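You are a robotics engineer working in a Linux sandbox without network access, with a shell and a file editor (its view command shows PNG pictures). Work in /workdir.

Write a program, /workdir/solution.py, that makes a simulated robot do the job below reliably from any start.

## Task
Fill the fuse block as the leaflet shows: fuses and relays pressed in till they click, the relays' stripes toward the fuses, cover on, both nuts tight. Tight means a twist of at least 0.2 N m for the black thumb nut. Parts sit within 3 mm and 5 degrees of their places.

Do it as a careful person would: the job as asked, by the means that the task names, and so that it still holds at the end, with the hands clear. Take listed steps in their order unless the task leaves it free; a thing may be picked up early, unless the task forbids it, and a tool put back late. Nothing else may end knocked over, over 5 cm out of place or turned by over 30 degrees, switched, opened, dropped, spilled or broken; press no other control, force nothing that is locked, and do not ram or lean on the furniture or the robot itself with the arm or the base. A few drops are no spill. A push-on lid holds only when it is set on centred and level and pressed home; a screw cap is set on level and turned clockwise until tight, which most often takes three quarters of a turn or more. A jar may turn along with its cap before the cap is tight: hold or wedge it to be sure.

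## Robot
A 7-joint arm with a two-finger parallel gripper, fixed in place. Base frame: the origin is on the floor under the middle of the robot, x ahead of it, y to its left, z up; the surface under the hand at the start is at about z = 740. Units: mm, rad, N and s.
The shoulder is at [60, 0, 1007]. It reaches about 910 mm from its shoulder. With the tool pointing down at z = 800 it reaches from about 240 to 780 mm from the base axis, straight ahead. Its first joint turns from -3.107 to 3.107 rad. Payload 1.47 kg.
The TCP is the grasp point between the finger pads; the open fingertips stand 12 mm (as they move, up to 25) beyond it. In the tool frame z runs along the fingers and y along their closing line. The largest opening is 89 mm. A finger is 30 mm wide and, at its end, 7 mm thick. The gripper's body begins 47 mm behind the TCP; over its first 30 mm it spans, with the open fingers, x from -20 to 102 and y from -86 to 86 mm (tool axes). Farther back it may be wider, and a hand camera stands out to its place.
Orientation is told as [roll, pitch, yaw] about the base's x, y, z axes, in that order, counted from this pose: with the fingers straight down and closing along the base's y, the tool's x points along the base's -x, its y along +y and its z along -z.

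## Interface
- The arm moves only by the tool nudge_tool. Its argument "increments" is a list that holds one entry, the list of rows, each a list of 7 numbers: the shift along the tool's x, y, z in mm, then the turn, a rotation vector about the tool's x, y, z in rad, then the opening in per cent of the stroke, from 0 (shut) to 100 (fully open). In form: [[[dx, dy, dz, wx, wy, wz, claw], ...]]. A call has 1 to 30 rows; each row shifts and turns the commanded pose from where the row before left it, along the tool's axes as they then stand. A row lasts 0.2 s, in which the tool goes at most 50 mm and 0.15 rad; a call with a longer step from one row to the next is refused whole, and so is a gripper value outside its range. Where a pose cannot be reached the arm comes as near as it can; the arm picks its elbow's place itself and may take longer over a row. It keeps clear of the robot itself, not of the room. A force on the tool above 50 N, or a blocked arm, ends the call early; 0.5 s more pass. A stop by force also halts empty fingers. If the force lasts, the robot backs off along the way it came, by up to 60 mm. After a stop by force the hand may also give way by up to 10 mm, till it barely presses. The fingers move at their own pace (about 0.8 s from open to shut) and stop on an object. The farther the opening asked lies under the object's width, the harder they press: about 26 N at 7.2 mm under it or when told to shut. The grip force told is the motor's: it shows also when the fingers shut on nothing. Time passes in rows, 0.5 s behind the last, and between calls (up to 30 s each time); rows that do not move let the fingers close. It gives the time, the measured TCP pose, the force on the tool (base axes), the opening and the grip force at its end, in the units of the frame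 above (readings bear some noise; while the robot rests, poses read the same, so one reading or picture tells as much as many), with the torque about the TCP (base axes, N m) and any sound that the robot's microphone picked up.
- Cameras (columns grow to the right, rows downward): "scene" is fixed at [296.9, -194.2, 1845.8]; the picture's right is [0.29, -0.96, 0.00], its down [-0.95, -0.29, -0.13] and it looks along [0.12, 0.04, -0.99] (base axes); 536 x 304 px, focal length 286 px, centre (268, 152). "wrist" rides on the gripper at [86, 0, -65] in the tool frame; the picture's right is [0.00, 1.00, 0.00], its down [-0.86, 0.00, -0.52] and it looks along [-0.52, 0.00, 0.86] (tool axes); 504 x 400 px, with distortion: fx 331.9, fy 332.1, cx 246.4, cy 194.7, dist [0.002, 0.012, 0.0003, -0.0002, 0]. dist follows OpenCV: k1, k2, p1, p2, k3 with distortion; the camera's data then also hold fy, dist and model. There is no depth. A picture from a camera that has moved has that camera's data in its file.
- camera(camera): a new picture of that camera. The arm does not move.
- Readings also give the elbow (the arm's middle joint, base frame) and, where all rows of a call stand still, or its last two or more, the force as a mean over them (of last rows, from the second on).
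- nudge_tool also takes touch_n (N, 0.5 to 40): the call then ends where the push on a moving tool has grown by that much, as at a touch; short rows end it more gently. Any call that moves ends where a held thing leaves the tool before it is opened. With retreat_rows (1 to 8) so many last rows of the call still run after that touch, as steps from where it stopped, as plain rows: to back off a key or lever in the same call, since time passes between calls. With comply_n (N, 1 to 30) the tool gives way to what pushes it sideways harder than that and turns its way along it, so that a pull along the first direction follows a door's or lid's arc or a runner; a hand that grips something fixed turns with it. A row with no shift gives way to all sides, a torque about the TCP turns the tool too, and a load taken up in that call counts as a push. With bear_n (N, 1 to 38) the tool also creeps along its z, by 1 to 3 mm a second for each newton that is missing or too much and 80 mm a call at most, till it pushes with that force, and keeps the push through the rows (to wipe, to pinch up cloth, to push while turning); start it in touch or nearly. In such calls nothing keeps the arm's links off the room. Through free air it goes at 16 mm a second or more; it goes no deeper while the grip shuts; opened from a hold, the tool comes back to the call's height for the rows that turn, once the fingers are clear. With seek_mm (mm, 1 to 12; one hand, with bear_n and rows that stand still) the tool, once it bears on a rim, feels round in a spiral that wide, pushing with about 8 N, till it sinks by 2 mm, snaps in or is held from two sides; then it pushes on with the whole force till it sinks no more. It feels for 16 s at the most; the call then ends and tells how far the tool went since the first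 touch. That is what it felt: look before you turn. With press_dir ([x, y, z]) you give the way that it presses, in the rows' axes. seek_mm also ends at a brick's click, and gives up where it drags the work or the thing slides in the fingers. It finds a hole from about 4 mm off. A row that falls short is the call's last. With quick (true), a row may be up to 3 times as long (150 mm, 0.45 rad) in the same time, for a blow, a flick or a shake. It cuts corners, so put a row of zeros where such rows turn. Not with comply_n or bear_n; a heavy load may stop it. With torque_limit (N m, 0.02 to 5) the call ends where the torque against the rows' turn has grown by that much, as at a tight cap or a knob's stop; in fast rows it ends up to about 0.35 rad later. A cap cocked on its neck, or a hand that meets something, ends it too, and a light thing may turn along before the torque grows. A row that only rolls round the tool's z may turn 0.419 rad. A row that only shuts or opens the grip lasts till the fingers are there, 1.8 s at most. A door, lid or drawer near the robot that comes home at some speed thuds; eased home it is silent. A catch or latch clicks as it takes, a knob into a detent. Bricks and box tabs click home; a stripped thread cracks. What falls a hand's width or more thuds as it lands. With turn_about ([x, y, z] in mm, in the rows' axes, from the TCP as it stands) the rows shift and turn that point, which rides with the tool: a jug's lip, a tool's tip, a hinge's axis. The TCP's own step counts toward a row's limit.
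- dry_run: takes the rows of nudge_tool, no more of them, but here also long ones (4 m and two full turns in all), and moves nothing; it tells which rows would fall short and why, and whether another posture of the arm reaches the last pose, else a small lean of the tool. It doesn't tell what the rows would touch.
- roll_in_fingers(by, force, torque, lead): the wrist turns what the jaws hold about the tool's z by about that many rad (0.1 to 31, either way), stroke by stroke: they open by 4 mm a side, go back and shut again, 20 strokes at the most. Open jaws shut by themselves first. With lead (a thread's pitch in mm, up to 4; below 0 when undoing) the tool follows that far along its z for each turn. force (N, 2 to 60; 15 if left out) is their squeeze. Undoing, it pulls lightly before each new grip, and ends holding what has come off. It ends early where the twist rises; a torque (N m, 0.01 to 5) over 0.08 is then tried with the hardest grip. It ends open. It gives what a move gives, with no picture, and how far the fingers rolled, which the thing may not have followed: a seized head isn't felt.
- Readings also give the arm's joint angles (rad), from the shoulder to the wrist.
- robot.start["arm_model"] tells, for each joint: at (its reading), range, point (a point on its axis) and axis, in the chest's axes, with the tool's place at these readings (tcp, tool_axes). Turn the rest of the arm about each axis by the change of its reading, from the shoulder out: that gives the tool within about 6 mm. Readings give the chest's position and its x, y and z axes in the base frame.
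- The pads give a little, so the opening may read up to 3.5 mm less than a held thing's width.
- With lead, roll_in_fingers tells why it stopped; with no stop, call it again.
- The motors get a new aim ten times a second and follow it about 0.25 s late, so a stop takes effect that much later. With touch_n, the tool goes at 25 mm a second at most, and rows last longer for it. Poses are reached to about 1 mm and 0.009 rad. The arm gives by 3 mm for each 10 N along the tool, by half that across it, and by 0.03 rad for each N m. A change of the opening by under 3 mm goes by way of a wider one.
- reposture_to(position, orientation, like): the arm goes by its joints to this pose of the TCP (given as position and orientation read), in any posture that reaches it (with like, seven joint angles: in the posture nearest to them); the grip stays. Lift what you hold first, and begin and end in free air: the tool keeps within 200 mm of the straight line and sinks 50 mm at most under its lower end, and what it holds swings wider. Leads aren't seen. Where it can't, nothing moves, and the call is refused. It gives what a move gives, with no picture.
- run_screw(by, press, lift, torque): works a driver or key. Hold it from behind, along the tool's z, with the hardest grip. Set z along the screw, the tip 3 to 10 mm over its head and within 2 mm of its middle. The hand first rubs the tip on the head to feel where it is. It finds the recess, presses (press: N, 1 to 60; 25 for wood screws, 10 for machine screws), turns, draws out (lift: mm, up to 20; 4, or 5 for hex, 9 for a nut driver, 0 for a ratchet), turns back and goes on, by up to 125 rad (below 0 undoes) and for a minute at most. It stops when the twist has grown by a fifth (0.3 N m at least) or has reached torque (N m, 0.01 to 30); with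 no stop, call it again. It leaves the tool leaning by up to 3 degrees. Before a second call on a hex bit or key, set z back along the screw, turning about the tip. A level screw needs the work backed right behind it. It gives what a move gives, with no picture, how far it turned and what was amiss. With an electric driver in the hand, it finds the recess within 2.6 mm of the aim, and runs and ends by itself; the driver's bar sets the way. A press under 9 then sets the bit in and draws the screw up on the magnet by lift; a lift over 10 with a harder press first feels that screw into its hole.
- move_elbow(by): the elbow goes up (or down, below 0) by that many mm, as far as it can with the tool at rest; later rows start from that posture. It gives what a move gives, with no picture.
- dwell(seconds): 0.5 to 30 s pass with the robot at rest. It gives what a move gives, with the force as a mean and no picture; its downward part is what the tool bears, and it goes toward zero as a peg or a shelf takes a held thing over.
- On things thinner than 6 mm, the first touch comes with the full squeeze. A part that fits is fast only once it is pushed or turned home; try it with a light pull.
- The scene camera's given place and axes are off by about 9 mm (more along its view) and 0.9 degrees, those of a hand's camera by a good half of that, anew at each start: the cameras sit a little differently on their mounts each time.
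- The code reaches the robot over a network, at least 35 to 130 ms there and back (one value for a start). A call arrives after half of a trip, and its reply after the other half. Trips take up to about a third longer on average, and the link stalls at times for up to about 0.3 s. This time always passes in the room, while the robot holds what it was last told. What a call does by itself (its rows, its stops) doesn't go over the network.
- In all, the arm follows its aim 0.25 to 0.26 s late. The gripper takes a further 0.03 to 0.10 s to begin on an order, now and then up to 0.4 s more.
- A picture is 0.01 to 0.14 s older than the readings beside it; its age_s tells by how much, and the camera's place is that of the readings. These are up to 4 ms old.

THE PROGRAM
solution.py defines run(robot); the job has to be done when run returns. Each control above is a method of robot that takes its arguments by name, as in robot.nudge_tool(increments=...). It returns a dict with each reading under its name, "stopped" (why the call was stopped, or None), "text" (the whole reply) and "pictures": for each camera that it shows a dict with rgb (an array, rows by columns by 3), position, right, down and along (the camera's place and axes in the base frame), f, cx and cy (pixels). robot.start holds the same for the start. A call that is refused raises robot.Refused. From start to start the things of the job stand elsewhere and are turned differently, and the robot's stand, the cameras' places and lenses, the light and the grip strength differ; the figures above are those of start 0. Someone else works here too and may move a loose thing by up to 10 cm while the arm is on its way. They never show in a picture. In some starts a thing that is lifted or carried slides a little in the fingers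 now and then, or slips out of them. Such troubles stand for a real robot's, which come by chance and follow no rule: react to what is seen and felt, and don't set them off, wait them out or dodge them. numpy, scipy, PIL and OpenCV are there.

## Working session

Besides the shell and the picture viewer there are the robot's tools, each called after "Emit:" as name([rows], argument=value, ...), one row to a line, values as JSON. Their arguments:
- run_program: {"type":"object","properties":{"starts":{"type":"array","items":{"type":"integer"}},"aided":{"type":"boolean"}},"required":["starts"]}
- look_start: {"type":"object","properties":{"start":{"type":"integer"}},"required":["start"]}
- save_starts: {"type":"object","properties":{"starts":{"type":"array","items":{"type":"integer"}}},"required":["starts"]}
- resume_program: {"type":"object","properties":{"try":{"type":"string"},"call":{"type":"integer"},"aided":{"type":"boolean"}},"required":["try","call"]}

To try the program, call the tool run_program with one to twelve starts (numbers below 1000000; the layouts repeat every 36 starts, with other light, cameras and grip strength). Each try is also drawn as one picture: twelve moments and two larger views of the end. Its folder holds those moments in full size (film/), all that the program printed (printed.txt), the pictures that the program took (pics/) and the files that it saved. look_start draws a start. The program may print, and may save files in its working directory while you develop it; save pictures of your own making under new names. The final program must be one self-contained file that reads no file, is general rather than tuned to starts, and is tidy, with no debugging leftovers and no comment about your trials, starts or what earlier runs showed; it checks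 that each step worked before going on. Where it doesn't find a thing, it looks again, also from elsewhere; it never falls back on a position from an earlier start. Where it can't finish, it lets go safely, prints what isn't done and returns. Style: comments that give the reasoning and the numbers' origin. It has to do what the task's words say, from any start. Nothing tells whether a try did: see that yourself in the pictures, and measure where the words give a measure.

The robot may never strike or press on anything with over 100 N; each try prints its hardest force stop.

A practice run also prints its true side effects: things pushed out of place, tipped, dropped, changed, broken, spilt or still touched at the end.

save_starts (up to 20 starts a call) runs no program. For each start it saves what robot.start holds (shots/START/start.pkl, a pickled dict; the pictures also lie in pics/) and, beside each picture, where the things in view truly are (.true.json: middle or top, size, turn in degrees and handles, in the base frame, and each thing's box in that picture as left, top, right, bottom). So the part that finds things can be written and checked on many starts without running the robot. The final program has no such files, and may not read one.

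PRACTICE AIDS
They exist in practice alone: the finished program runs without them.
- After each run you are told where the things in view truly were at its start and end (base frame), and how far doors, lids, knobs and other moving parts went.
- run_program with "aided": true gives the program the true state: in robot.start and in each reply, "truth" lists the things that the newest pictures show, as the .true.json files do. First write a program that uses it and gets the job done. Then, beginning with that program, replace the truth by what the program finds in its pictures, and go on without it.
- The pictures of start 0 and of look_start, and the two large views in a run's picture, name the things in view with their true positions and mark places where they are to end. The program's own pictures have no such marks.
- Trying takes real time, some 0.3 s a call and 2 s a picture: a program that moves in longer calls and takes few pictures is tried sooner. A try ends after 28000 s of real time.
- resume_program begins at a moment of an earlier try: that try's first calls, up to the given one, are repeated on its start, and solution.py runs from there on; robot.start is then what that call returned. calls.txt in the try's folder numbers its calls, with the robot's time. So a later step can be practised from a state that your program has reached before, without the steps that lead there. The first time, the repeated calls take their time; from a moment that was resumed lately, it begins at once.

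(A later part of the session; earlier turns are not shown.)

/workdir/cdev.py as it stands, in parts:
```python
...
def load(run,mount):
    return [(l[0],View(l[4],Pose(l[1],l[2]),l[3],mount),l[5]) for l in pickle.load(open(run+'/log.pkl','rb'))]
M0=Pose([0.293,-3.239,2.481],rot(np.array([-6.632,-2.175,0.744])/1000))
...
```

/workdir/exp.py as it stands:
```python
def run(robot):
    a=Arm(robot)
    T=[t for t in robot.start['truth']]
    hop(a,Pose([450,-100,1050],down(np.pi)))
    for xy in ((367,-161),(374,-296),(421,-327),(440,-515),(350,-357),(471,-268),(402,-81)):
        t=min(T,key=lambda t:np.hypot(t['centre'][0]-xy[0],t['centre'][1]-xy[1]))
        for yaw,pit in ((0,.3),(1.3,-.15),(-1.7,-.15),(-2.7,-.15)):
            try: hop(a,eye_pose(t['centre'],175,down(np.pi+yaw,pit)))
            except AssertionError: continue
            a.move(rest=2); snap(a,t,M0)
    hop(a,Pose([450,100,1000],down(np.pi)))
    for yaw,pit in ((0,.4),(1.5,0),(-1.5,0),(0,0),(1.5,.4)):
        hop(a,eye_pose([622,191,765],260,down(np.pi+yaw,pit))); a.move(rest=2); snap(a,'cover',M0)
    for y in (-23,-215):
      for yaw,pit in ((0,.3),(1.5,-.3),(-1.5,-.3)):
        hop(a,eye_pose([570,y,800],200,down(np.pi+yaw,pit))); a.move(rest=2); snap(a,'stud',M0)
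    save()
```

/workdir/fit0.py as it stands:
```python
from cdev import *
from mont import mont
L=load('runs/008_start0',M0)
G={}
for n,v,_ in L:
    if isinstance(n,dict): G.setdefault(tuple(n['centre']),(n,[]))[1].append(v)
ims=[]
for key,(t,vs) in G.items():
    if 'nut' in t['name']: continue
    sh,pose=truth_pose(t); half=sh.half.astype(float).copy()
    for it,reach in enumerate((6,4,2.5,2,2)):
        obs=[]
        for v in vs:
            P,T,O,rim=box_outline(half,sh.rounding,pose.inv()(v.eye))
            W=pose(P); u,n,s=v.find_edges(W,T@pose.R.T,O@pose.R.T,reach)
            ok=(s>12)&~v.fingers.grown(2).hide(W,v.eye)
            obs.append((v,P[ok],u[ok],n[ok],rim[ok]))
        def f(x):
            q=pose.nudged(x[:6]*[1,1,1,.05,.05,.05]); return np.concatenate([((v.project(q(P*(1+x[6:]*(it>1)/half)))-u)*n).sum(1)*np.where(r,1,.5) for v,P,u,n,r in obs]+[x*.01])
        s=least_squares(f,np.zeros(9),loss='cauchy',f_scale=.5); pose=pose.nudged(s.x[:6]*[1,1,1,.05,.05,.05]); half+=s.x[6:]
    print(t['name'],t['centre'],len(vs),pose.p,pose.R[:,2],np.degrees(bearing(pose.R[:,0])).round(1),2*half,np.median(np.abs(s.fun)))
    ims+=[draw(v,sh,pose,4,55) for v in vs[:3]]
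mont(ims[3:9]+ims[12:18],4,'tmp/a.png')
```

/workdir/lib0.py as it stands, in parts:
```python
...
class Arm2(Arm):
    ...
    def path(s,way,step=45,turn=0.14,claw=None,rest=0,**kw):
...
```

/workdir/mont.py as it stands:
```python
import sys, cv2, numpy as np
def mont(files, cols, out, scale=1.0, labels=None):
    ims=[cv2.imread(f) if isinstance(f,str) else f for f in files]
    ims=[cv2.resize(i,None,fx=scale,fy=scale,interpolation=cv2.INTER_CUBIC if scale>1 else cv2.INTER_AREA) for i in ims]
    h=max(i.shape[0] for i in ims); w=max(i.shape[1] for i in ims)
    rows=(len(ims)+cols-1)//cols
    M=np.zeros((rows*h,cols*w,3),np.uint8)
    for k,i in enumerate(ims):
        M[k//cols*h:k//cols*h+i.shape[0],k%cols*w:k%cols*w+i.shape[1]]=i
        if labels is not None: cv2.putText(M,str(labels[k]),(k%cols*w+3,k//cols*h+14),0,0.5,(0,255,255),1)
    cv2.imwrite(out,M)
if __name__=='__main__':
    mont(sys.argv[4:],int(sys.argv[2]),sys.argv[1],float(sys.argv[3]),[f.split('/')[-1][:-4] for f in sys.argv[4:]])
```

View /workdir/tmp/a.png

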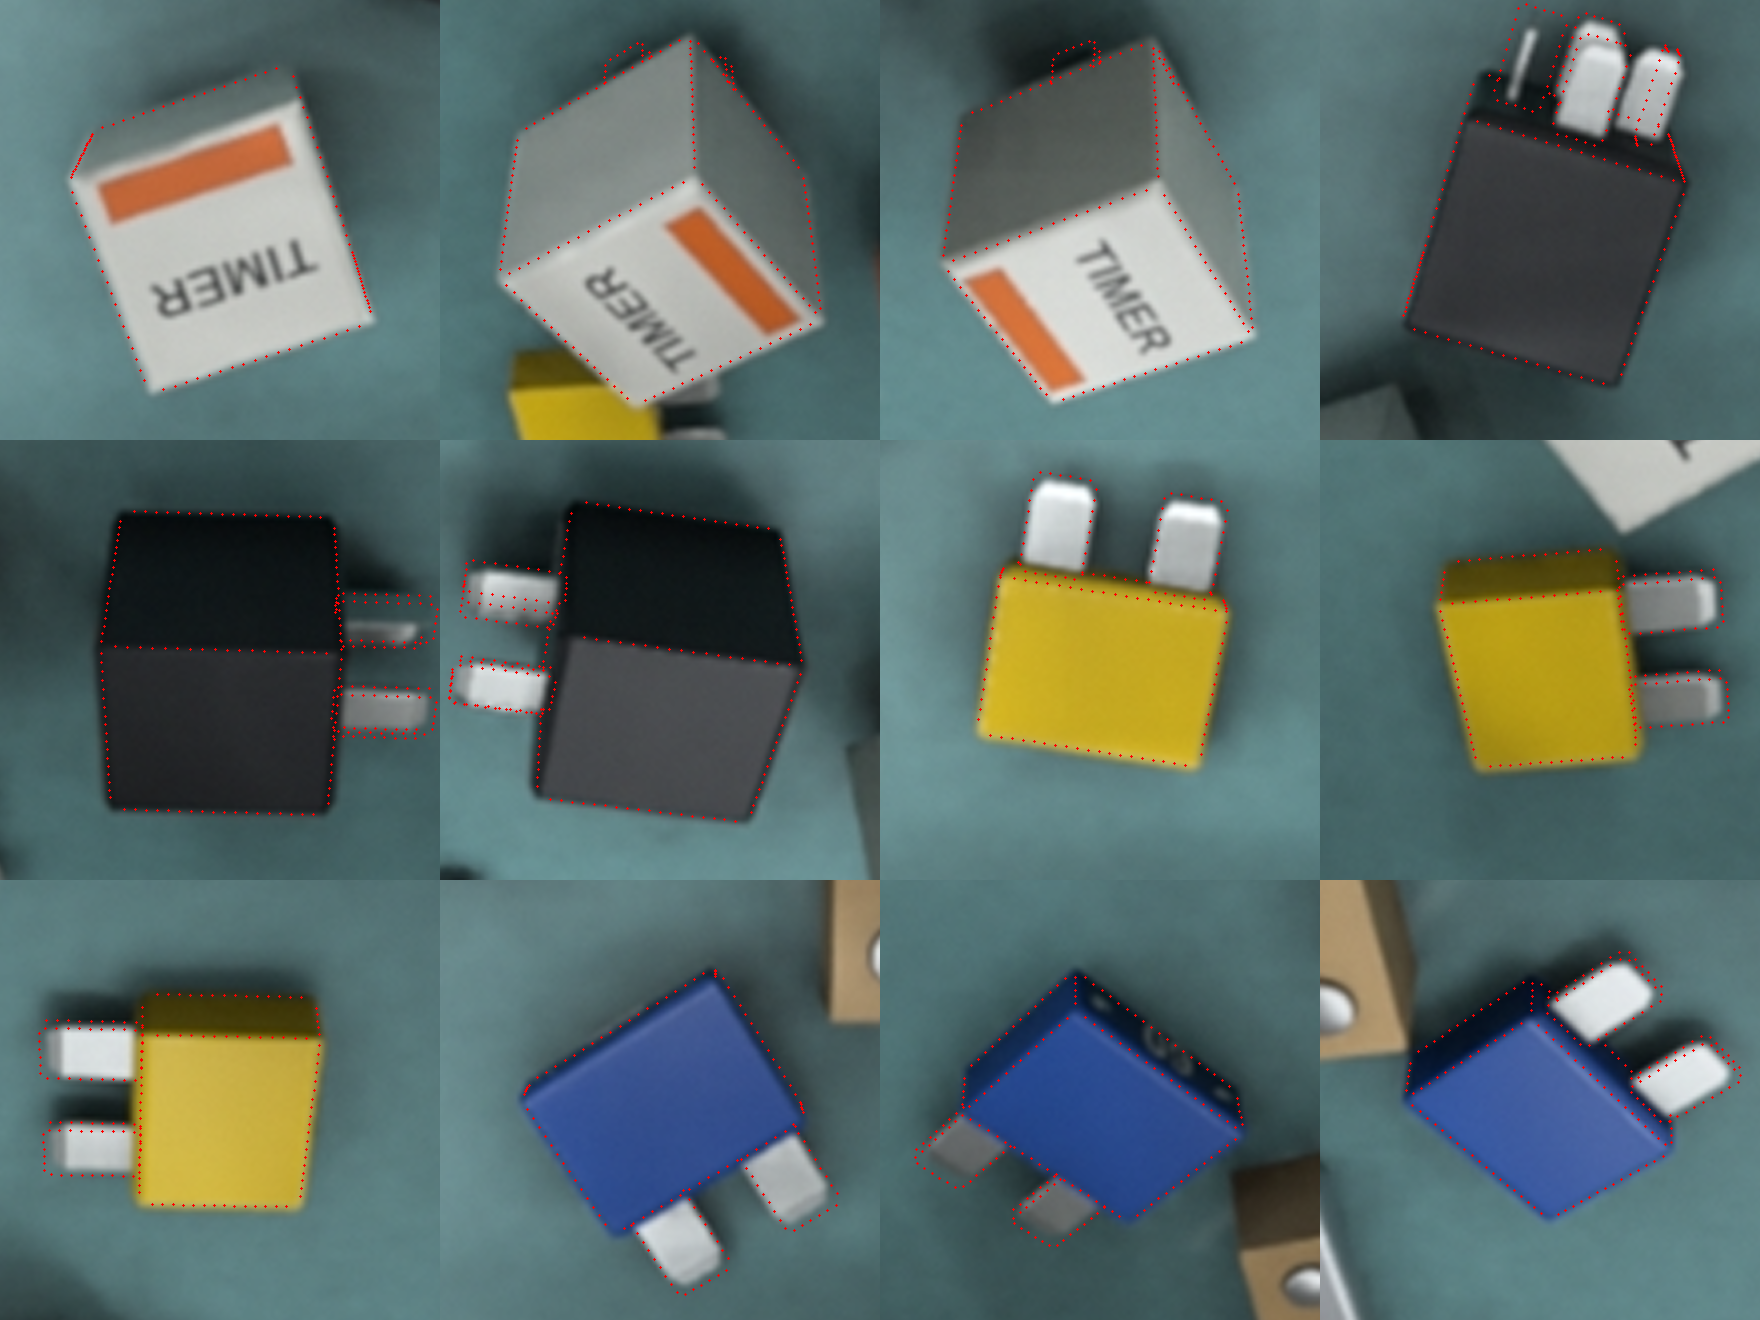

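```bash
cd /workdir && ls && cat build.sh && wc -l src/*.py dev.py exp.py fit0.py && cat src/10_base.py src/20_hand.py
```

```text
ba0.py
build.sh
cdev.py
core.py
dev.py
exp.py
fit0.py
lib0.py
mont.py
pics
runs
shots
solution.py
src
start0
tmp
vis0.py
#!/bin/bash
# build.sh [extra files]: concatenates src into solution.py
cd /workdir; cat src/*.py > core.py; cat src/*.py "$@" > solution.py; cat src/*.py dev.py > cdev.py
  134 src/10_base.py
  193 src/20_hand.py
   20 src/30_shapes.py
  103 src/40_see.py
   38 dev.py
   17 exp.py
   23 fit0.py
  528 total
import itertools

import cv2
import numpy as np
from scipy.optimize import least_squares
from scipy.spatial.transform import Rotation

# ---------------------------------------------------------------- geometry

EX, EY, EZ = np.eye(3)
TOOL_DOWN = np.diag([-1.0, 1.0, -1.0])  # the tool's axes at orientation [0, 0, 0]


def rot(vector):
    return Rotation.from_rotvec(np.asarray(vector, float)).as_matrix()


def rotvec(matrix):
    return Rotation.from_matrix(matrix).as_rotvec()


def unit(v):
    return v / np.maximum(np.linalg.norm(v, axis=-1, keepdims=True), 1e-9)


def heading(angle):
    return np.array([np.cos(angle), np.sin(angle), 0.0])


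def bearing(v):
    return np.arctan2(v[1], v[0])


class Pose:
    """A place p and axes R; `a @ b` chains poses, `a(points)` carries points."""

    def __init__(self, p=(0, 0, 0), R=None):
        self.p = np.array(p, float)
        self.R = np.eye(3) if R is None else np.array(R, float)

    def __call__(self, points):
        return np.asarray(points, float) @ self.R.T + self.p

    def __matmul__(self, other):
        return Pose(self(other.p), self.R @ other.R)

    def inv(self):
        return Pose(-self.p @ self.R, self.R.T)

    def shifted(self, by):
        return Pose(self.p + by, self.R)

    def nudged(self, step):
        """Shifted by step[:3] and turned about its own origin by step[3:] (outer axes)."""
        return Pose(self.p + step[:3], rot(step[3:]) @ self.R)

    def angle_to(self, other):
        return np.linalg.norm(rotvec(self.R.T @ other.R))


def flat(x, y, z, yaw):
    return Pose((x, y, z), rot(EZ * yaw))


class Boxes:
    """A set of boxes, each with its middle, half sizes and axes."""

    def __init__(self, middles=(), halves=(), axes=None):
        self.c = np.array(middles, float).reshape(-1, 3)
        self.h = np.array(halves, float).reshape(-1, 3)
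        self.R = np.tile(np.eye(3), (len(self.c), 1, 1)) if axes is None else axes

    @staticmethod
    def spanning(*spans):
        """Boxes from rows of (x0, x1, y0, y1, z0, z1)."""
        s = np.array(spans, float).reshape(-1, 3, 2)
        return Boxes(s.mean(2), np.abs(s[..., 1] - s[..., 0]) / 2)

    def __add__(self, other):
        return Boxes(np.r_[self.c, other.c], np.r_[self.h, other.h], np.r_[self.R, other.R])

    def __getitem__(self, which):
        return Boxes(self.c[which], self.h[which], self.R[which].reshape(-1, 3, 3))

    def __len__(self):
        return len(self.c)

    def at(self, pose):
        return Boxes(pose(self.c), self.h, pose.R @ self.R)

    def grown(self, by):
        return Boxes(self.c, np.maximum(self.h + by, 0.01), self.R)

    def near(self, point, reach):
        return self[self.distances(np.array([point]))[:, 0] < reach]

    def distances(self, points):
        """Signed distances, one row for each box."""
        d = np.abs((points[None] - self.c[:, None]) @ self.R) - self.h[:, None]
        return np.linalg.norm(np.maximum(d, 0), axis=2) + np.minimum(d.max(2), 0)

    def distance(self, points):
        """Signed distance of each point to the nearest box."""
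        flat_points = points.reshape(-1, 3)
        best = np.full(len(flat_points), 1e3)
        for k in range(len(self)):
            best = np.minimum(best, self[[k]].distances(flat_points)[0])
        return best.reshape(points.shape[:-1])

    def hide(self, points, eye):
        """Which points have a box between them and the eye."""
        hidden = np.zeros(points.shape[:-1], bool)
        for c, h, R in zip(self.c, self.h, self.R):
            origin = (eye - c) @ R
            ray = (points - eye) @ R + 1e-9
            a, b = (-h - origin) / ray, (h - origin) / ray
            enter, leave = np.minimum(a, b).max(-1), np.maximum(a, b).min(-1)
            hidden |= (enter < leave) & (enter < 1) & (leave > 0)
        return hidden

    def corners(self):
        signs = np.array(list(itertools.product((-1, 1), repeat=3)))
        return self.c[:, None] + (signs * self.h[:, None]) @ self.R.transpose(0, 2, 1)

    def skin(self, spacing):
        """Points all over the boxes' faces."""
        out = []
        for c, h, R in zip(self.c, self.h, self.R):
            ticks = [np.linspace(-1, 1, int(np.ceil(2 * s / spacing)) + 1) for s in h]
            grid = np.stack(np.meshgrid(*ticks), -1).reshape(-1, 3)
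            out.append(c + (grid[np.abs(grid).max(1) > 0.999] * h) @ R.T)
        return np.concatenate(out)


# ---------------------------------------------------------------- the hand and the arm

STROKE = 89.0
CAMERA_AT = np.array([86.0, 0.0, -65.0])
CAMERA_ALONG = unit(np.array([-0.52, 0.0, 0.86]))


def tip_length(gap):
    """How far the fingertips stand beyond the TCP: they swing on 55 mm links
    (the curve fits touches on the table at gaps of 0, 30, 50 and 89 mm)."""
    return np.sqrt(55.0 ** 2 - (gap / 2 - 8.7) ** 2) - 29.65


def finger_boxes(gap):
    """Both fingers in the tool frame: blade, rib on its back, link."""
    g, t = gap / 2, tip_length(gap)
    spans = []
    for s in (1, -1):
        spans += [(-16, 16, s * g, s * (g + 7), t - 43, t),
                  (-9, 9, s * (g + 7), s * (g + 12), t - 43, t - 10),
                  (-17, 17, s * g, s * (g + 22), t - 60, t - 40)]
    return Boxes.spanning(*spans)


def body_boxes(gap):
    """The rest of the hand, as the scene camera shows it from the side and the front."""
    links = 62 + gap * 0.3
    body = Boxes.spanning((-16, 16, -links, links, -92, tip_length(gap) - 58),
                          (-27, 27, -55, 55, -80, -46),
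                          (-39, 39, -53, 53, -160, -80),
                          (-61, -30, -18, 18, -124, -84),
                          (-46, 46, -56, 56, -200, -155))
    camera = Boxes([(97, 0, -86), (60, 0, -112)], [(15, 15, 14), (36, 7, 7)],
                   np.array([rot(EY * -0.545)] * 2))
    return body + camera


class Kinematics:
    """The arm's chain from robot.start, for many postures at once."""

    def __init__(self, start):
        model = start["arm_model"]
        chest = Pose(start["chest position"], np.transpose(start["chest axes"]))
        self.at = np.array(model["at"])
        self.low, self.high = np.transpose(model["range"])
        self.points = chest(model["point"])
        self.axes = unit(np.array(model["axis"]) @ chest.R.T)
        self.tool = chest @ Pose(model["tcp"], np.transpose(model["tool_axes"]))
        self.shoulder = self.points[0]

    def forward(self, q):
        """Tool places and axes, and the joints' places and axes."""
        R, t = np.tile(np.eye(3), (len(q), 1, 1)), np.zeros((len(q), 3))
        points, axes = [], []
        for j in range(7):
            points.append(R @ self.points[j] + t)
            axes.append(R @ self.axes[j])
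            K = np.cross(np.eye(3), self.axes[j])
            a = (q[:, j] - self.at[j])[:, None, None]
            R = R @ (np.eye(3) + np.sin(a) * K + (1 - np.cos(a)) * (K @ K))
            t = points[-1] - R @ self.points[j]
        return R @ self.tool.p + t, R @ self.tool.R, np.stack(points, 1), np.stack(axes, 1)

    def refine(self, poses, q, rounds=30):
        """Damped least squares from postures q; the spare freedom keeps the elbow upright.
        Returns the postures and what they miss by (mm, with 300 mm to the radian)."""
        p, R = np.array([a.p for a in poses]), np.array([a.R for a in poses])
        q = np.array(q, float)
        for k in range(rounds):
            tool_p, tool_R, points, axes = self.forward(q)
            miss = np.c_[(p - tool_p) / 300, rotvec(R @ tool_R.transpose(0, 2, 1))]
            Jt = np.concatenate([np.cross(axes, tool_p[:, None] - points) / 300, axes], 2)
            J = Jt.transpose(0, 2, 1)
            drift = np.zeros(q.shape + (1,))
            if k < rounds - 8:
                drift[:, 2, 0] = -0.3 * q[:, 2]
            step = drift + Jt @ np.linalg.solve(J @ Jt + 1e-3 * np.eye(6), miss[..., None] - J @ drift)
            step = step[..., 0] / np.maximum(1, np.abs(step).max(1) / 0.5)
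            q = np.clip(q + step, self.low + 0.12, self.high - 0.12)
        return q, 300 * np.linalg.norm(miss, axis=1)

    def solve(self, poses):
        """For each pose a posture and its awkwardness (infinite if out of reach)."""
        seeds = []
        for pose in poses:
            swing = bearing(pose.p - 200 * pose.R[:, 2] - self.shoulder)
            roll = np.angle(np.exp(1j * (swing - bearing(pose.R[:, 0]))))
            seeds += [(swing, 0.3, 0, 1.6, 0, 1.2, np.clip(roll, -2.7, 2.7))]
            side = np.sign(pose.R[:, 2] @ heading(swing + np.pi / 2))
            seeds += [(swing, 0.3, 0, 1.8, 1.2 * side, 0.9, np.clip(roll - side, -2.7, 2.7))]
        q, miss = self.refine([pose for pose in poses for _ in range(2)], seeds)
        cost = np.where(miss < 0.7, self.awkwardness(q), np.inf).reshape(-1, 2)
        best = cost.argmin(1)
        rows = np.arange(len(poses))
        return q.reshape(-1, 2, 7)[rows, best], cost[rows, best]

    @staticmethod
    def awkwardness(q):
        """Grows near a joint's end, a stretched elbow (joint 4 at 0) or a straight
        wrist (joint 6 at 0): there the arm swings its elbow or falls short."""
        a = np.abs(q)
        return (0.1 * a[:, 6] + 0.1 * a[:, 4] + 0.5 * a[:, 2] + 3 * np.maximum(a[:, 6] - 2.5, 0)
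                + 2 * np.maximum(a[:, 4] - 2.0, 0) + 2 * np.maximum(0.5 - q[:, 3], 0)
                + 3 * np.maximum(q[:, 3] - 2.7, 0) + 3 * np.maximum(0.45 - q[:, 5], 0))

    def link_clearance(self, q, obstacles):
        """Room round the wrist, the forearm and the elbow, taken as balls."""
        tool_p, tool_R, joints, _ = self.forward(q)
        elbow, wrist, back = joints[:, 3], joints[:, 5], -tool_R[:, :, 2]
        balls = [(tool_p + 225 * back, 52), (wrist, 72), (elbow, 75)]
        balls += [(wrist + f * (elbow - wrist), 62) for f in (0.25, 0.5, 0.75)]
        return np.min([obstacles.distance(c) - r for c, r in balls], 0)


class Trouble(Exception):
    """A step did not go as planned; the caller looks again and retries."""


class Arm:
    """Moves the tool by absolute poses and keeps the latest readings."""

    def __init__(self, robot):
        self.robot = robot
        self.kin = Kinematics(robot.start)
        self.opening = STROKE
        self.sounds = []
        self.note(robot.start)
        self.aim = self.pose

    def note(self, reply):
        self.reply = reply
        self.pose = Pose(reply["position"],
                         Rotation.from_euler("xyz", reply["orientation"]).as_matrix() @ TOOL_DOWN)
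        self.q = np.array(reply["joint angles"])
        self.gap = reply["finger_gap"]
        self.force = np.array(reply.get("mean force", reply["wrist_force"]))
        self.sounds += [str(value) for key, value in reply.items() if "sound" in key or "heard" in key]
        self.cut_short = bool(reply["stopped"]) or "out of reach" in reply["text"]

    def move(self, *poses, pace=40.0, rest=1, **options):
        """Straight lines through the poses at `pace` mm a row, then `rest` still rows.
        Tells whether the tool got there."""
        claw = float(np.clip(100 * self.opening / STROKE, 0, 100))
        rows = []
        for pose in poses:
            shift, turn = pose.p - self.aim.p, rotvec(self.aim.R.T @ pose.R)
            n = int(max(1, np.ceil(np.linalg.norm(shift) / pace), np.ceil(np.linalg.norm(turn) / 0.12)))
            rows += [[*(shift @ self.aim.R @ rot(turn * k / n) / n).tolist(), *(turn / n).tolist(), claw]
                     for k in range(n)]
            self.aim = pose
        rows += [[0.0] * 6 + [claw]] * rest
        for k in range(0, len(rows), 30):
            self.note(self.robot.nudge_tool(increments=[rows[k:k + 30]], **options))
            if self.cut_short:
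                break
        if self.cut_short or "bear_n" in options:
            self.aim = self.pose
        return not self.cut_short

    def settle(self, pose, within=0.4, tries=6):
        """Goes to a pose in free air and works off the miss: the joints move in
        steps of about 1 mm at the tool, so each small correction lands anew."""
        arrived = self.move(pose, pace=20)
        for _ in range(tries):
            miss = self.pose.p - pose.p
            if not arrived or np.linalg.norm(miss * (1, 1, 0.5)) < within:
                break
            turn = rotvec(self.pose.R @ pose.R.T)
            self.aim = pose.nudged(0.7 * np.r_[miss, turn * (np.linalg.norm(turn) > 0.006)])
            arrived = self.move(pose)
        return arrived

    def touch(self, direction, distance, force=3.0, pace=2.0):
        """Creeps along a direction till something pushes back; tells whether it did."""
        return not self.move(self.aim.shifted(distance * direction), pace=pace, rest=0, touch_n=force)

    def fingers(self, opening):
        self.opening = opening
        self.move(rest=2)

    def swing(self, q):
        """Goes to a posture by the joints."""
        p, R, _, _ = self.kin.forward(q[None])
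        angles = Rotation.from_matrix(R[0] @ TOOL_DOWN).as_euler("xyz")
        try:
            self.note(self.robot.reposture_to(position=p[0].tolist(), orientation=angles.tolist(), like=q.tolist()))
            self.aim = self.pose if self.cut_short else Pose(p[0], R[0])
        except self.robot.Refused:
            self.move(Pose(p[0], R[0]))
        if self.cut_short:
            raise Trouble("the arm was held up on its way")
```

```bash
cd /workdir && cat src/30_shapes.py src/40_see.py dev.py exp.py fit0.py
```

```text
# ---------------------------------------------------------------- the things (sizes measured in rectified pictures)

class Shape:
    """A part: a body with rounded edges about the origin, metal legs along -z."""

    def __init__(self, name, half, rounding, legs):
        self.name, self.half, self.rounding = name, np.array(half), rounding
        self.body = Boxes([(0, 0, 0)], [half])
        self.legs = legs
        self.boxes = self.body + legs
        self.foot = -legs.corners()[..., 2].min()  # from the body's middle to the legs' ends


FUSE = Shape("fuse", (14.6, 4.45, 10.8), 1.0,
             Boxes.spanning((4.4, 12.4, -0.8, 0.8, -23.5, -10.8), (-12.4, -4.4, -0.8, 0.8, -23.5, -10.8)))
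RELAY = Shape("relay", (14, 14, 14), 1.0,
              Boxes.spanning((8.2, 9.8, -3.15, 3.15, -26.6, -14), (-11.2, -4.9, -0.8, 0.8, -26.6, -14),
                             (-3.15, 3.15, 7.6, 9.2, -26.6, -14), (-3.15, 3.15, -9.2, -7.6, -26.6, -14)))


# ---------------------------------------------------------------- pictures

class View:
    """A picture of the hand camera with the pose it was taken from."""

    def __init__(self, picture, tool, gap, mount):
        self.rgb = picture["rgb"]
        self.image = self.rgb.astype(np.float32)
        axes = np.transpose([picture["right"], picture["down"], picture["along"]])
        self.told = Pose(picture["position"], Rotation.from_matrix(axes).as_matrix())
        self.focal = np.array([picture["f"], picture.get("fy", picture["f"])])
        self.centre = np.array([picture["cx"], picture["cy"]])
        self.dist = np.array(picture.get("dist", np.zeros(5)), float)
        self.tool, self.gap = tool, gap
        self.fingers = finger_boxes(gap).at(tool)
        self.remount(mount)

    def remount(self, mount):
        """mount: the camera's true pose in the frame that the robot tells."""
        self.camera = self.told @ mount
        self.eye = self.camera.p

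    def project(self, points):
        v = (points - self.eye) @ self.camera.R
        depth = np.maximum(v[..., 2], 1.0)
        x, y = np.clip(v[..., 0] / depth, -3, 3), np.clip(v[..., 1] / depth, -3, 3)
        k1, k2, p1, p2, k3 = self.dist
        r = x * x + y * y
        gain = 1 + r * (k1 + r * (k2 + r * k3))
        return np.stack([x * gain + 2 * p1 * x * y + p2 * (r + 2 * x * x),
                         y * gain + 2 * p2 * x * y + p1 * (r + 2 * y * y)], -1) * self.focal + self.centre

    def on_plane(self, pixels, z):
        """Where the rays through these pixels meet the level z."""
        K = np.array([[self.focal[0], 0, self.centre[0]], [0, self.focal[1], self.centre[1]], [0, 0, 1]])
        xy = cv2.undistortPoints(np.array(pixels, float).reshape(-1, 1, 2), K, self.dist)[:, 0]
        rays = np.c_[xy, np.ones(len(xy))] @ self.camera.R.T
        return self.eye + rays * ((z - self.eye[2]) / np.minimum(rays[:, 2], -1e-3))[:, None]

    def framed(self, pixels, border=3):
        size = np.array(self.rgb.shape[1::-1])
        return ((pixels > border) & (pixels < size - 1 - border)).all(-1)

    @staticmethod
    def sample(layer, pixels):
        """Bilinear values of a picture layer at pixels of any shape."""
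        flat_pixels = pixels.reshape(-1, 2).astype(np.float32)
        count = len(flat_pixels)
        padded = np.zeros((count // 1000 + 1, 1000, 2), np.float32)  # remap takes no long rows
        padded.reshape(-1, 2)[:count] = flat_pixels
        values = cv2.remap(layer, padded, None, cv2.INTER_LINEAR, borderMode=cv2.BORDER_REPLICATE)
        return values.reshape((-1,) + layer.shape[2:])[:count].reshape(pixels.shape[:-1] + layer.shape[2:])

    def find_edges(self, points, tangents, outward, reach, layer=None):
        """Looks up to `reach` pixels to either side of model edges for the picture's
        own. With a layer, for the place where that falls going outward; else for the
        sharpest change of colour. Returns edge pixels, their normals and strengths."""
        at = self.project(points)
        along = unit(self.project(points + 0.5 * tangents) - at)
        normal = along[:, ::-1] * (1, -1)
        normal *= np.where(((self.project(points + 0.5 * outward) - at) * normal).sum(1) < 0, -1, 1)[:, None]
        steps = np.arange(-reach - 1.5, reach + 1.6, 0.5)
        line = at[:, None] + steps[:, None] * normal[:, None]
        profile = sum(self.sample(self.image if layer is None else layer, line + s * along[:, None])
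                      for s in (-1.2, 0, 1.2)) / 3
        slope = profile[:, :-4] - profile[:, 4:]
        slope = np.linalg.norm(slope, axis=2) if layer is None else np.maximum(slope, 0)
        steps = steps[2:-2]
        peak = (slope[:, 1:-1] >= slope[:, :-2]) & (slope[:, 1:-1] > slope[:, 2:])
        liking = slope[:, 1:-1] * peak * np.exp(-0.7 * (steps[1:-1] / reach) ** 2)
        k, rows = liking.argmax(1) + 1, np.arange(len(at))
        a, b, c = slope[rows, k - 1], slope[rows, k], slope[rows, k + 1]
        offset = steps[k] + 0.25 * np.clip((a - c) / np.minimum(a - 2 * b + c, -1e-6), -1, 1)
        return at + offset[:, None] * normal, normal, b * (liking.max(1) > 0) * self.framed(at)


def box_outline(half, rounding, eye, spacing=2.5):
    """Points on the edges of a rounded box about the origin, as seen from `eye`:
    places, tangents, outward directions, and which lie on the silhouette."""
    out = []
    for axis in range(3):
        u, v = (axis + 1) % 3, (axis + 2) % 3
        length = half[axis] - rounding - 0.8
        if length < 1:
            continue
        ticks = np.linspace(-length, length, int(2 * length / spacing) + 2)
        for su, sv in itertools.product((-1, 1), repeat=2):
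            nu, nv, tangent = su * np.eye(3)[u], sv * np.eye(3)[v], np.eye(3)[axis]
            core = nu * (half[u] - rounding) + nv * (half[v] - rounding)
            sight = unit((eye - core) * (1 - tangent))
            facing = (sight @ nu > 0, sight @ nv > 0)
            if not any(facing):
                continue
            rim = not all(facing)
            if not rim and min(sight @ nu, sight @ nv) < 0.2:
                continue  # too near the silhouette to be told from it
            outward = np.cross(tangent, sight) if rim else unit(nu + nv)
            outward = outward * np.sign(outward @ (nu + nv))
            out += [np.r_[core + rounding * outward + t * tangent, tangent, outward, rim] for t in ticks]
    out = np.array(out).reshape(-1, 10)
    return out[:, :3], out[:, 3:6], out[:, 6:9], out[:, 9] > 0



# ---- development helpers (not part of the final program)
import pickle, time
np.set_printoptions(suppress=True,precision=2,linewidth=200)
def down(yaw,pitch=0,roll=0): return rot(EZ*yaw)@rot([0,pitch,0])@rot([roll,0,0])@TOOL_DOWN
STD=('t','position','orientation','wrist_force','moment','finger_gap','finger_force','joint angles','text','pictures','truth','elbow','chest position','chest axes',"joints allow a turn about the tool's z of",'arm_model','mean force')
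def fb(a,tag=''):
    d=a.reply; x={k:str(v)[:130] for k,v in d.items() if k not in STD and v is not None and not k.startswith('stopped in')}
    print(tag,a.pose.p,'e',a.pose.p-a.aim.p,'F',a.force,'M',d['moment'],'g',d['finger_gap'],d['finger_force'],x or '')
LOG=[]
def snap(a,name,mount):
    d=a.robot.camera(camera='wrist'); P=d['pictures']['wrist']
    LOG.append((name,a.pose.p,a.pose.R,a.gap,P,d.get('truth'))); return View(P,a.pose,a.gap,mount)
def save(): pickle.dump(LOG,open('log.pkl','wb'))
def load(run,mount):
    return [(l[0],View(l[4],Pose(l[1],l[2]),l[3],mount),l[5]) for l in pickle.load(open(run+'/log.pkl','rb'))]
M0=Pose([0.293,-3.239,2.481],rot(np.array([-6.632,-2.175,0.744])/1000))
def hop(a,pose):
    q,c=a.kin.solve([pose]); assert np.isfinite(c[0]),'unreachable'
    n=int(np.abs(q[0]-a.q).max()/1.5)+1; q0=a.q.copy()
    for k in range(1,n+1): a.swing(q0+(q[0]-q0)*k/n)
    if np.abs(a.q-q[0]).max()>.1: print('posture differs',q[0],a.q)
def eye_pose(target,dist,R): return Pose(np.array(target)-R@(dist*CAMERA_ALONG+CAMERA_AT),R)
def truth_pose(t):
    y=np.radians(t['yaw']); c=np.array(t['centre'])
    if 'fuse' in t['name']:
        z=heading(y); R=np.transpose([np.cross(EZ,z),EZ,z]); return FUSE,Pose(c+z*6.35,R)
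    if t['tilt']<10: return RELAY,flat(c[0],c[1],766.6,y+np.pi/2)
    z=heading(y-np.pi/2); return RELAY,Pose(c+z*6.3,np.transpose([np.cross(EZ,z),EZ,z]))
def draw(v,shape,pose,s=5,half=60,col=(0,0,255)):
    c=v.project(pose.p).astype(int); M=np.array([[s,0,-s*(c[0]-half)],[0,s,-s*(c[1]-half)]],float)
    im=cv2.warpAffine(v.rgb[...,::-1],M,(2*half*s,2*half*s),flags=cv2.INTER_CUBIC)
    eye=pose.inv()(v.eye)
    for k in range(len(shape.boxes)):
        P,_,_,rim=box_outline(shape.boxes.h[k],shape.rounding*(k==0),eye-shape.boxes.c[k],1.5); P=P+shape.boxes.c[k]
        P=P[~shape.boxes.grown(-.6).hide(P,eye)]
        for u in v.project(pose(P)): cv2.circle(im,tuple((M@[*u,1]).round().astype(int).tolist()),1,col,-1)
    return im
def run(robot):
    a=Arm(robot)
    T=[t for t in robot.start['truth']]
    hop(a,Pose([450,-100,1050],down(np.pi)))
    for xy in ((367,-161),(374,-296),(421,-327),(440,-515),(350,-357),(471,-268),(402,-81)):
        t=min(T,key=lambda t:np.hypot(t['centre'][0]-xy[0],t['centre'][1]-xy[1]))
        for yaw,pit in ((0,.3),(1.3,-.15),(-1.7,-.15),(-2.7,-.15)):
            try: hop(a,eye_pose(t['centre'],175,down(np.pi+yaw,pit)))
            except AssertionError: continue
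            a.move(rest=2); snap(a,t,M0)
    hop(a,Pose([450,100,1000],down(np.pi)))
    for yaw,pit in ((0,.4),(1.5,0),(-1.5,0),(0,0),(1.5,.4)):
        hop(a,eye_pose([622,191,765],260,down(np.pi+yaw,pit))); a.move(rest=2); snap(a,'cover',M0)
    for y in (-23,-215):
      for yaw,pit in ((0,.3),(1.5,-.3),(-1.5,-.3)):
        hop(a,eye_pose([570,y,800],200,down(np.pi+yaw,pit))); a.move(rest=2); snap(a,'stud',M0)
    save()
from cdev import *
from mont import mont
L=load('runs/008_start0',M0)
G={}
for n,v,_ in L:
    if isinstance(n,dict): G.setdefault(tuple(n['centre']),(n,[]))[1].append(v)
ims=[]
for key,(t,vs) in G.items():
    if 'nut' in t['name']: continue
    sh,pose=truth_pose(t); half=sh.half.astype(float).copy()
    for it,reach in enumerate((6,4,2.5,2,2)):
        obs=[]
        for v in vs:
            P,T,O,rim=box_outline(half,sh.rounding,pose.inv()(v.eye))
            W=pose(P); u,n,s=v.find_edges(W,T@pose.R.T,O@pose.R.T,reach)
            ok=(s>12)&~v.fingers.grown(2).hide(W,v.eye)
            obs.append((v,P[ok],u[ok],n[ok],rim[ok]))
        def f(x):
            q=pose.nudged(x[:6]*[1,1,1,.05,.05,.05]); return np.concatenate([((v.project(q(P*(1+x[6:]*(it>1)/half)))-u)*n).sum(1)*np.where(r,1,.5) for v,P,u,n,r in obs]+[x*.01])
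        s=least_squares(f,np.zeros(9),loss='cauchy',f_scale=.5); pose=pose.nudged(s.x[:6]*[1,1,1,.05,.05,.05]); half+=s.x[6:]
    print(t['name'],t['centre'],len(vs),pose.p,pose.R[:,2],np.degrees(bearing(pose.R[:,0])).round(1),2*half,np.median(np.abs(s.fun)))
    ims+=[draw(v,sh,pose,4,55) for v in vs[:3]]
mont(ims[3:9]+ims[12:18],4,'tmp/a.png')
```

```bash
cd /workdir && cat > tmp/v.py <<'E'
import sys; sys.path.insert(0,'/workdir')
from cdev import *
from mont import mont
L=load('runs/008_start0',M0)
ims=[v.rgb[...,::-1] for n,v,_ in L if n=='cover']+[v.rgb[...,::-1] for n,v,_ in L if n=='stud'][:4]
mont(ims,3,'tmp/a.png')
print([ (n['name'] if isinstance(n,dict) else n) for n,v,_ in L])
for t in L[0][2]: print(t)
E
python3 tmp/v.py; cat start0/pics/000_scene.true.json 2>/dev/null | head -50; ls shots/0 shots/0/pics
```

```text
['black relay', 'black relay', 'black relay', 'black relay', 'white relay', 'white relay', 'white relay', 'white relay', 'black relay', 'black relay', 'black relay', 'black relay', 'blue relay', 'blue relay', 'blue relay', 'blue relay', 'yellow blade fuse', 'yellow blade fuse', 'yellow blade fuse', 'yellow blade fuse', 'blue blade fuse', 'blue blade fuse', 'blue blade fuse', 'blue blade fuse', 'black thumb nut', 'black thumb nut', 'black thumb nut', 'black thumb nut', 'cover', 'cover', 'cover', 'cover', 'cover', 'stud', 'stud', 'stud', 'stud', 'stud', 'stud']
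{'name': 'clear cover', 'centre': [622.0, 191.0, 763.0], 'size': [220.0, 104.0, 46.0], 'yaw': -58.0, 'tilt': 0, 'foot_top_z': [740.0, 786.0]}
{'name': 'black relay', 'centre': [367.0, -161.0, 760.0], 'size': [28.0, 28.0, 41.0], 'yaw': -112.0, 'tilt': 0, 'foot_top_z': [740.0, 781.0]}
{'name': 'blue relay', 'centre': [440.0, -515.0, 754.0], 'size': [28.0, 28.0, 41.0], 'yaw': -49.0, 'tilt': 90, 'foot_top_z': [740.0, 768.0]}
{'name': 'black relay', 'centre': [421.0, -327.0, 754.0], 'size': [28.0, 28.0, 41.0], 'yaw': -92.0, 'tilt': 90, 'foot_top_z': [740.0, 768.0]}
{'name': 'white relay', 'centre': [374.0, -296.0, 760.0], 'size': [28.0, 28.0, 41.0], 'yaw': 109.0, 'tilt': 0, 'foot_top_z': [740.0, 781.0]}
{'name': 'green blade fuse', 'centre': [673.0, -154.0, 744.0], 'size': [9.0, 29.0, 34.0], 'yaw': 65.0, 'tilt': 90, 'foot_top_z': [740.0, 749.0]}
{'name': 'yellow blade fuse', 'centre': [350.0, -357.0, 744.0], 'size': [9.0, 29.0, 34.0], 'yaw': 171.0, 'tilt': 90, 'foot_top_z': [740.0, 749.0]}
{'name': 'red blade fuse', 'centre': [717.0, -352.0, 744.0], 'size': [9.0, 29.0, 34.0], 'yaw': -82.0, 'tilt': 90, 'foot_top_z': [740.0, 749.0]}
{'name': 'orange blade fuse', 'centre': [735.0, -297.0, 744.0], 'size': [9.0, 29.0, 34.0], 'yaw': 24.0, 'tilt': 90, 'foot_top_z': [740.0, 749.0]}
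{'name': 'blue blade fuse', 'centre': [471.0, -268.0, 744.0], 'size': [9.0, 29.0, 34.0], 'yaw': 32.0, 'tilt': 90, 'foot_top_z': [740.0, 749.0]}
{'name': 'yellow blade fuse', 'centre': [673.0, -454.0, 744.0], 'size': [9.0, 29.0, 34.0], 'yaw': 86.0, 'tilt': 90, 'foot_top_z': [740.0, 749.0]}
{'name': 'orange blade fuse', 'centre': [496.0, -172.0, 749.0], 'size': [9.0, 29.0, 34.0], 'yaw': 0.0, 'tilt': 87, 'foot_top_z': [739.0, 758.0]}
{'name': 'green blade fuse', 'centre': [661.0, -228.0, 744.0], 'size': [9.0, 29.0, 34.0], 'yaw': 147.0, 'tilt': 90, 'foot_top_z': [740.0, 749.0]}
{'name': 'black thumb nut', 'centre': [402.0, -81.0, 747.0], 'size': [26.0, 26.0, 15.0], 'yaw': -126.0, 'tilt': 0, 'foot_top_z': [740.0, 755.0]}
{'name': 'black thumb nut', 'centre': [397.0, 77.0, 747.0], 'size': [26.0, 26.0, 15.0], 'yaw': -104.0, 'tilt': 0, 'foot_top_z': [740.0, 755.0]}
shots/0:
pics
start.pkl

shots/0/pics:
000_scene.json
000_scene.png
000_scene.true.json
000_wrist.json
000_wrist.png
000_wrist.true.json
```

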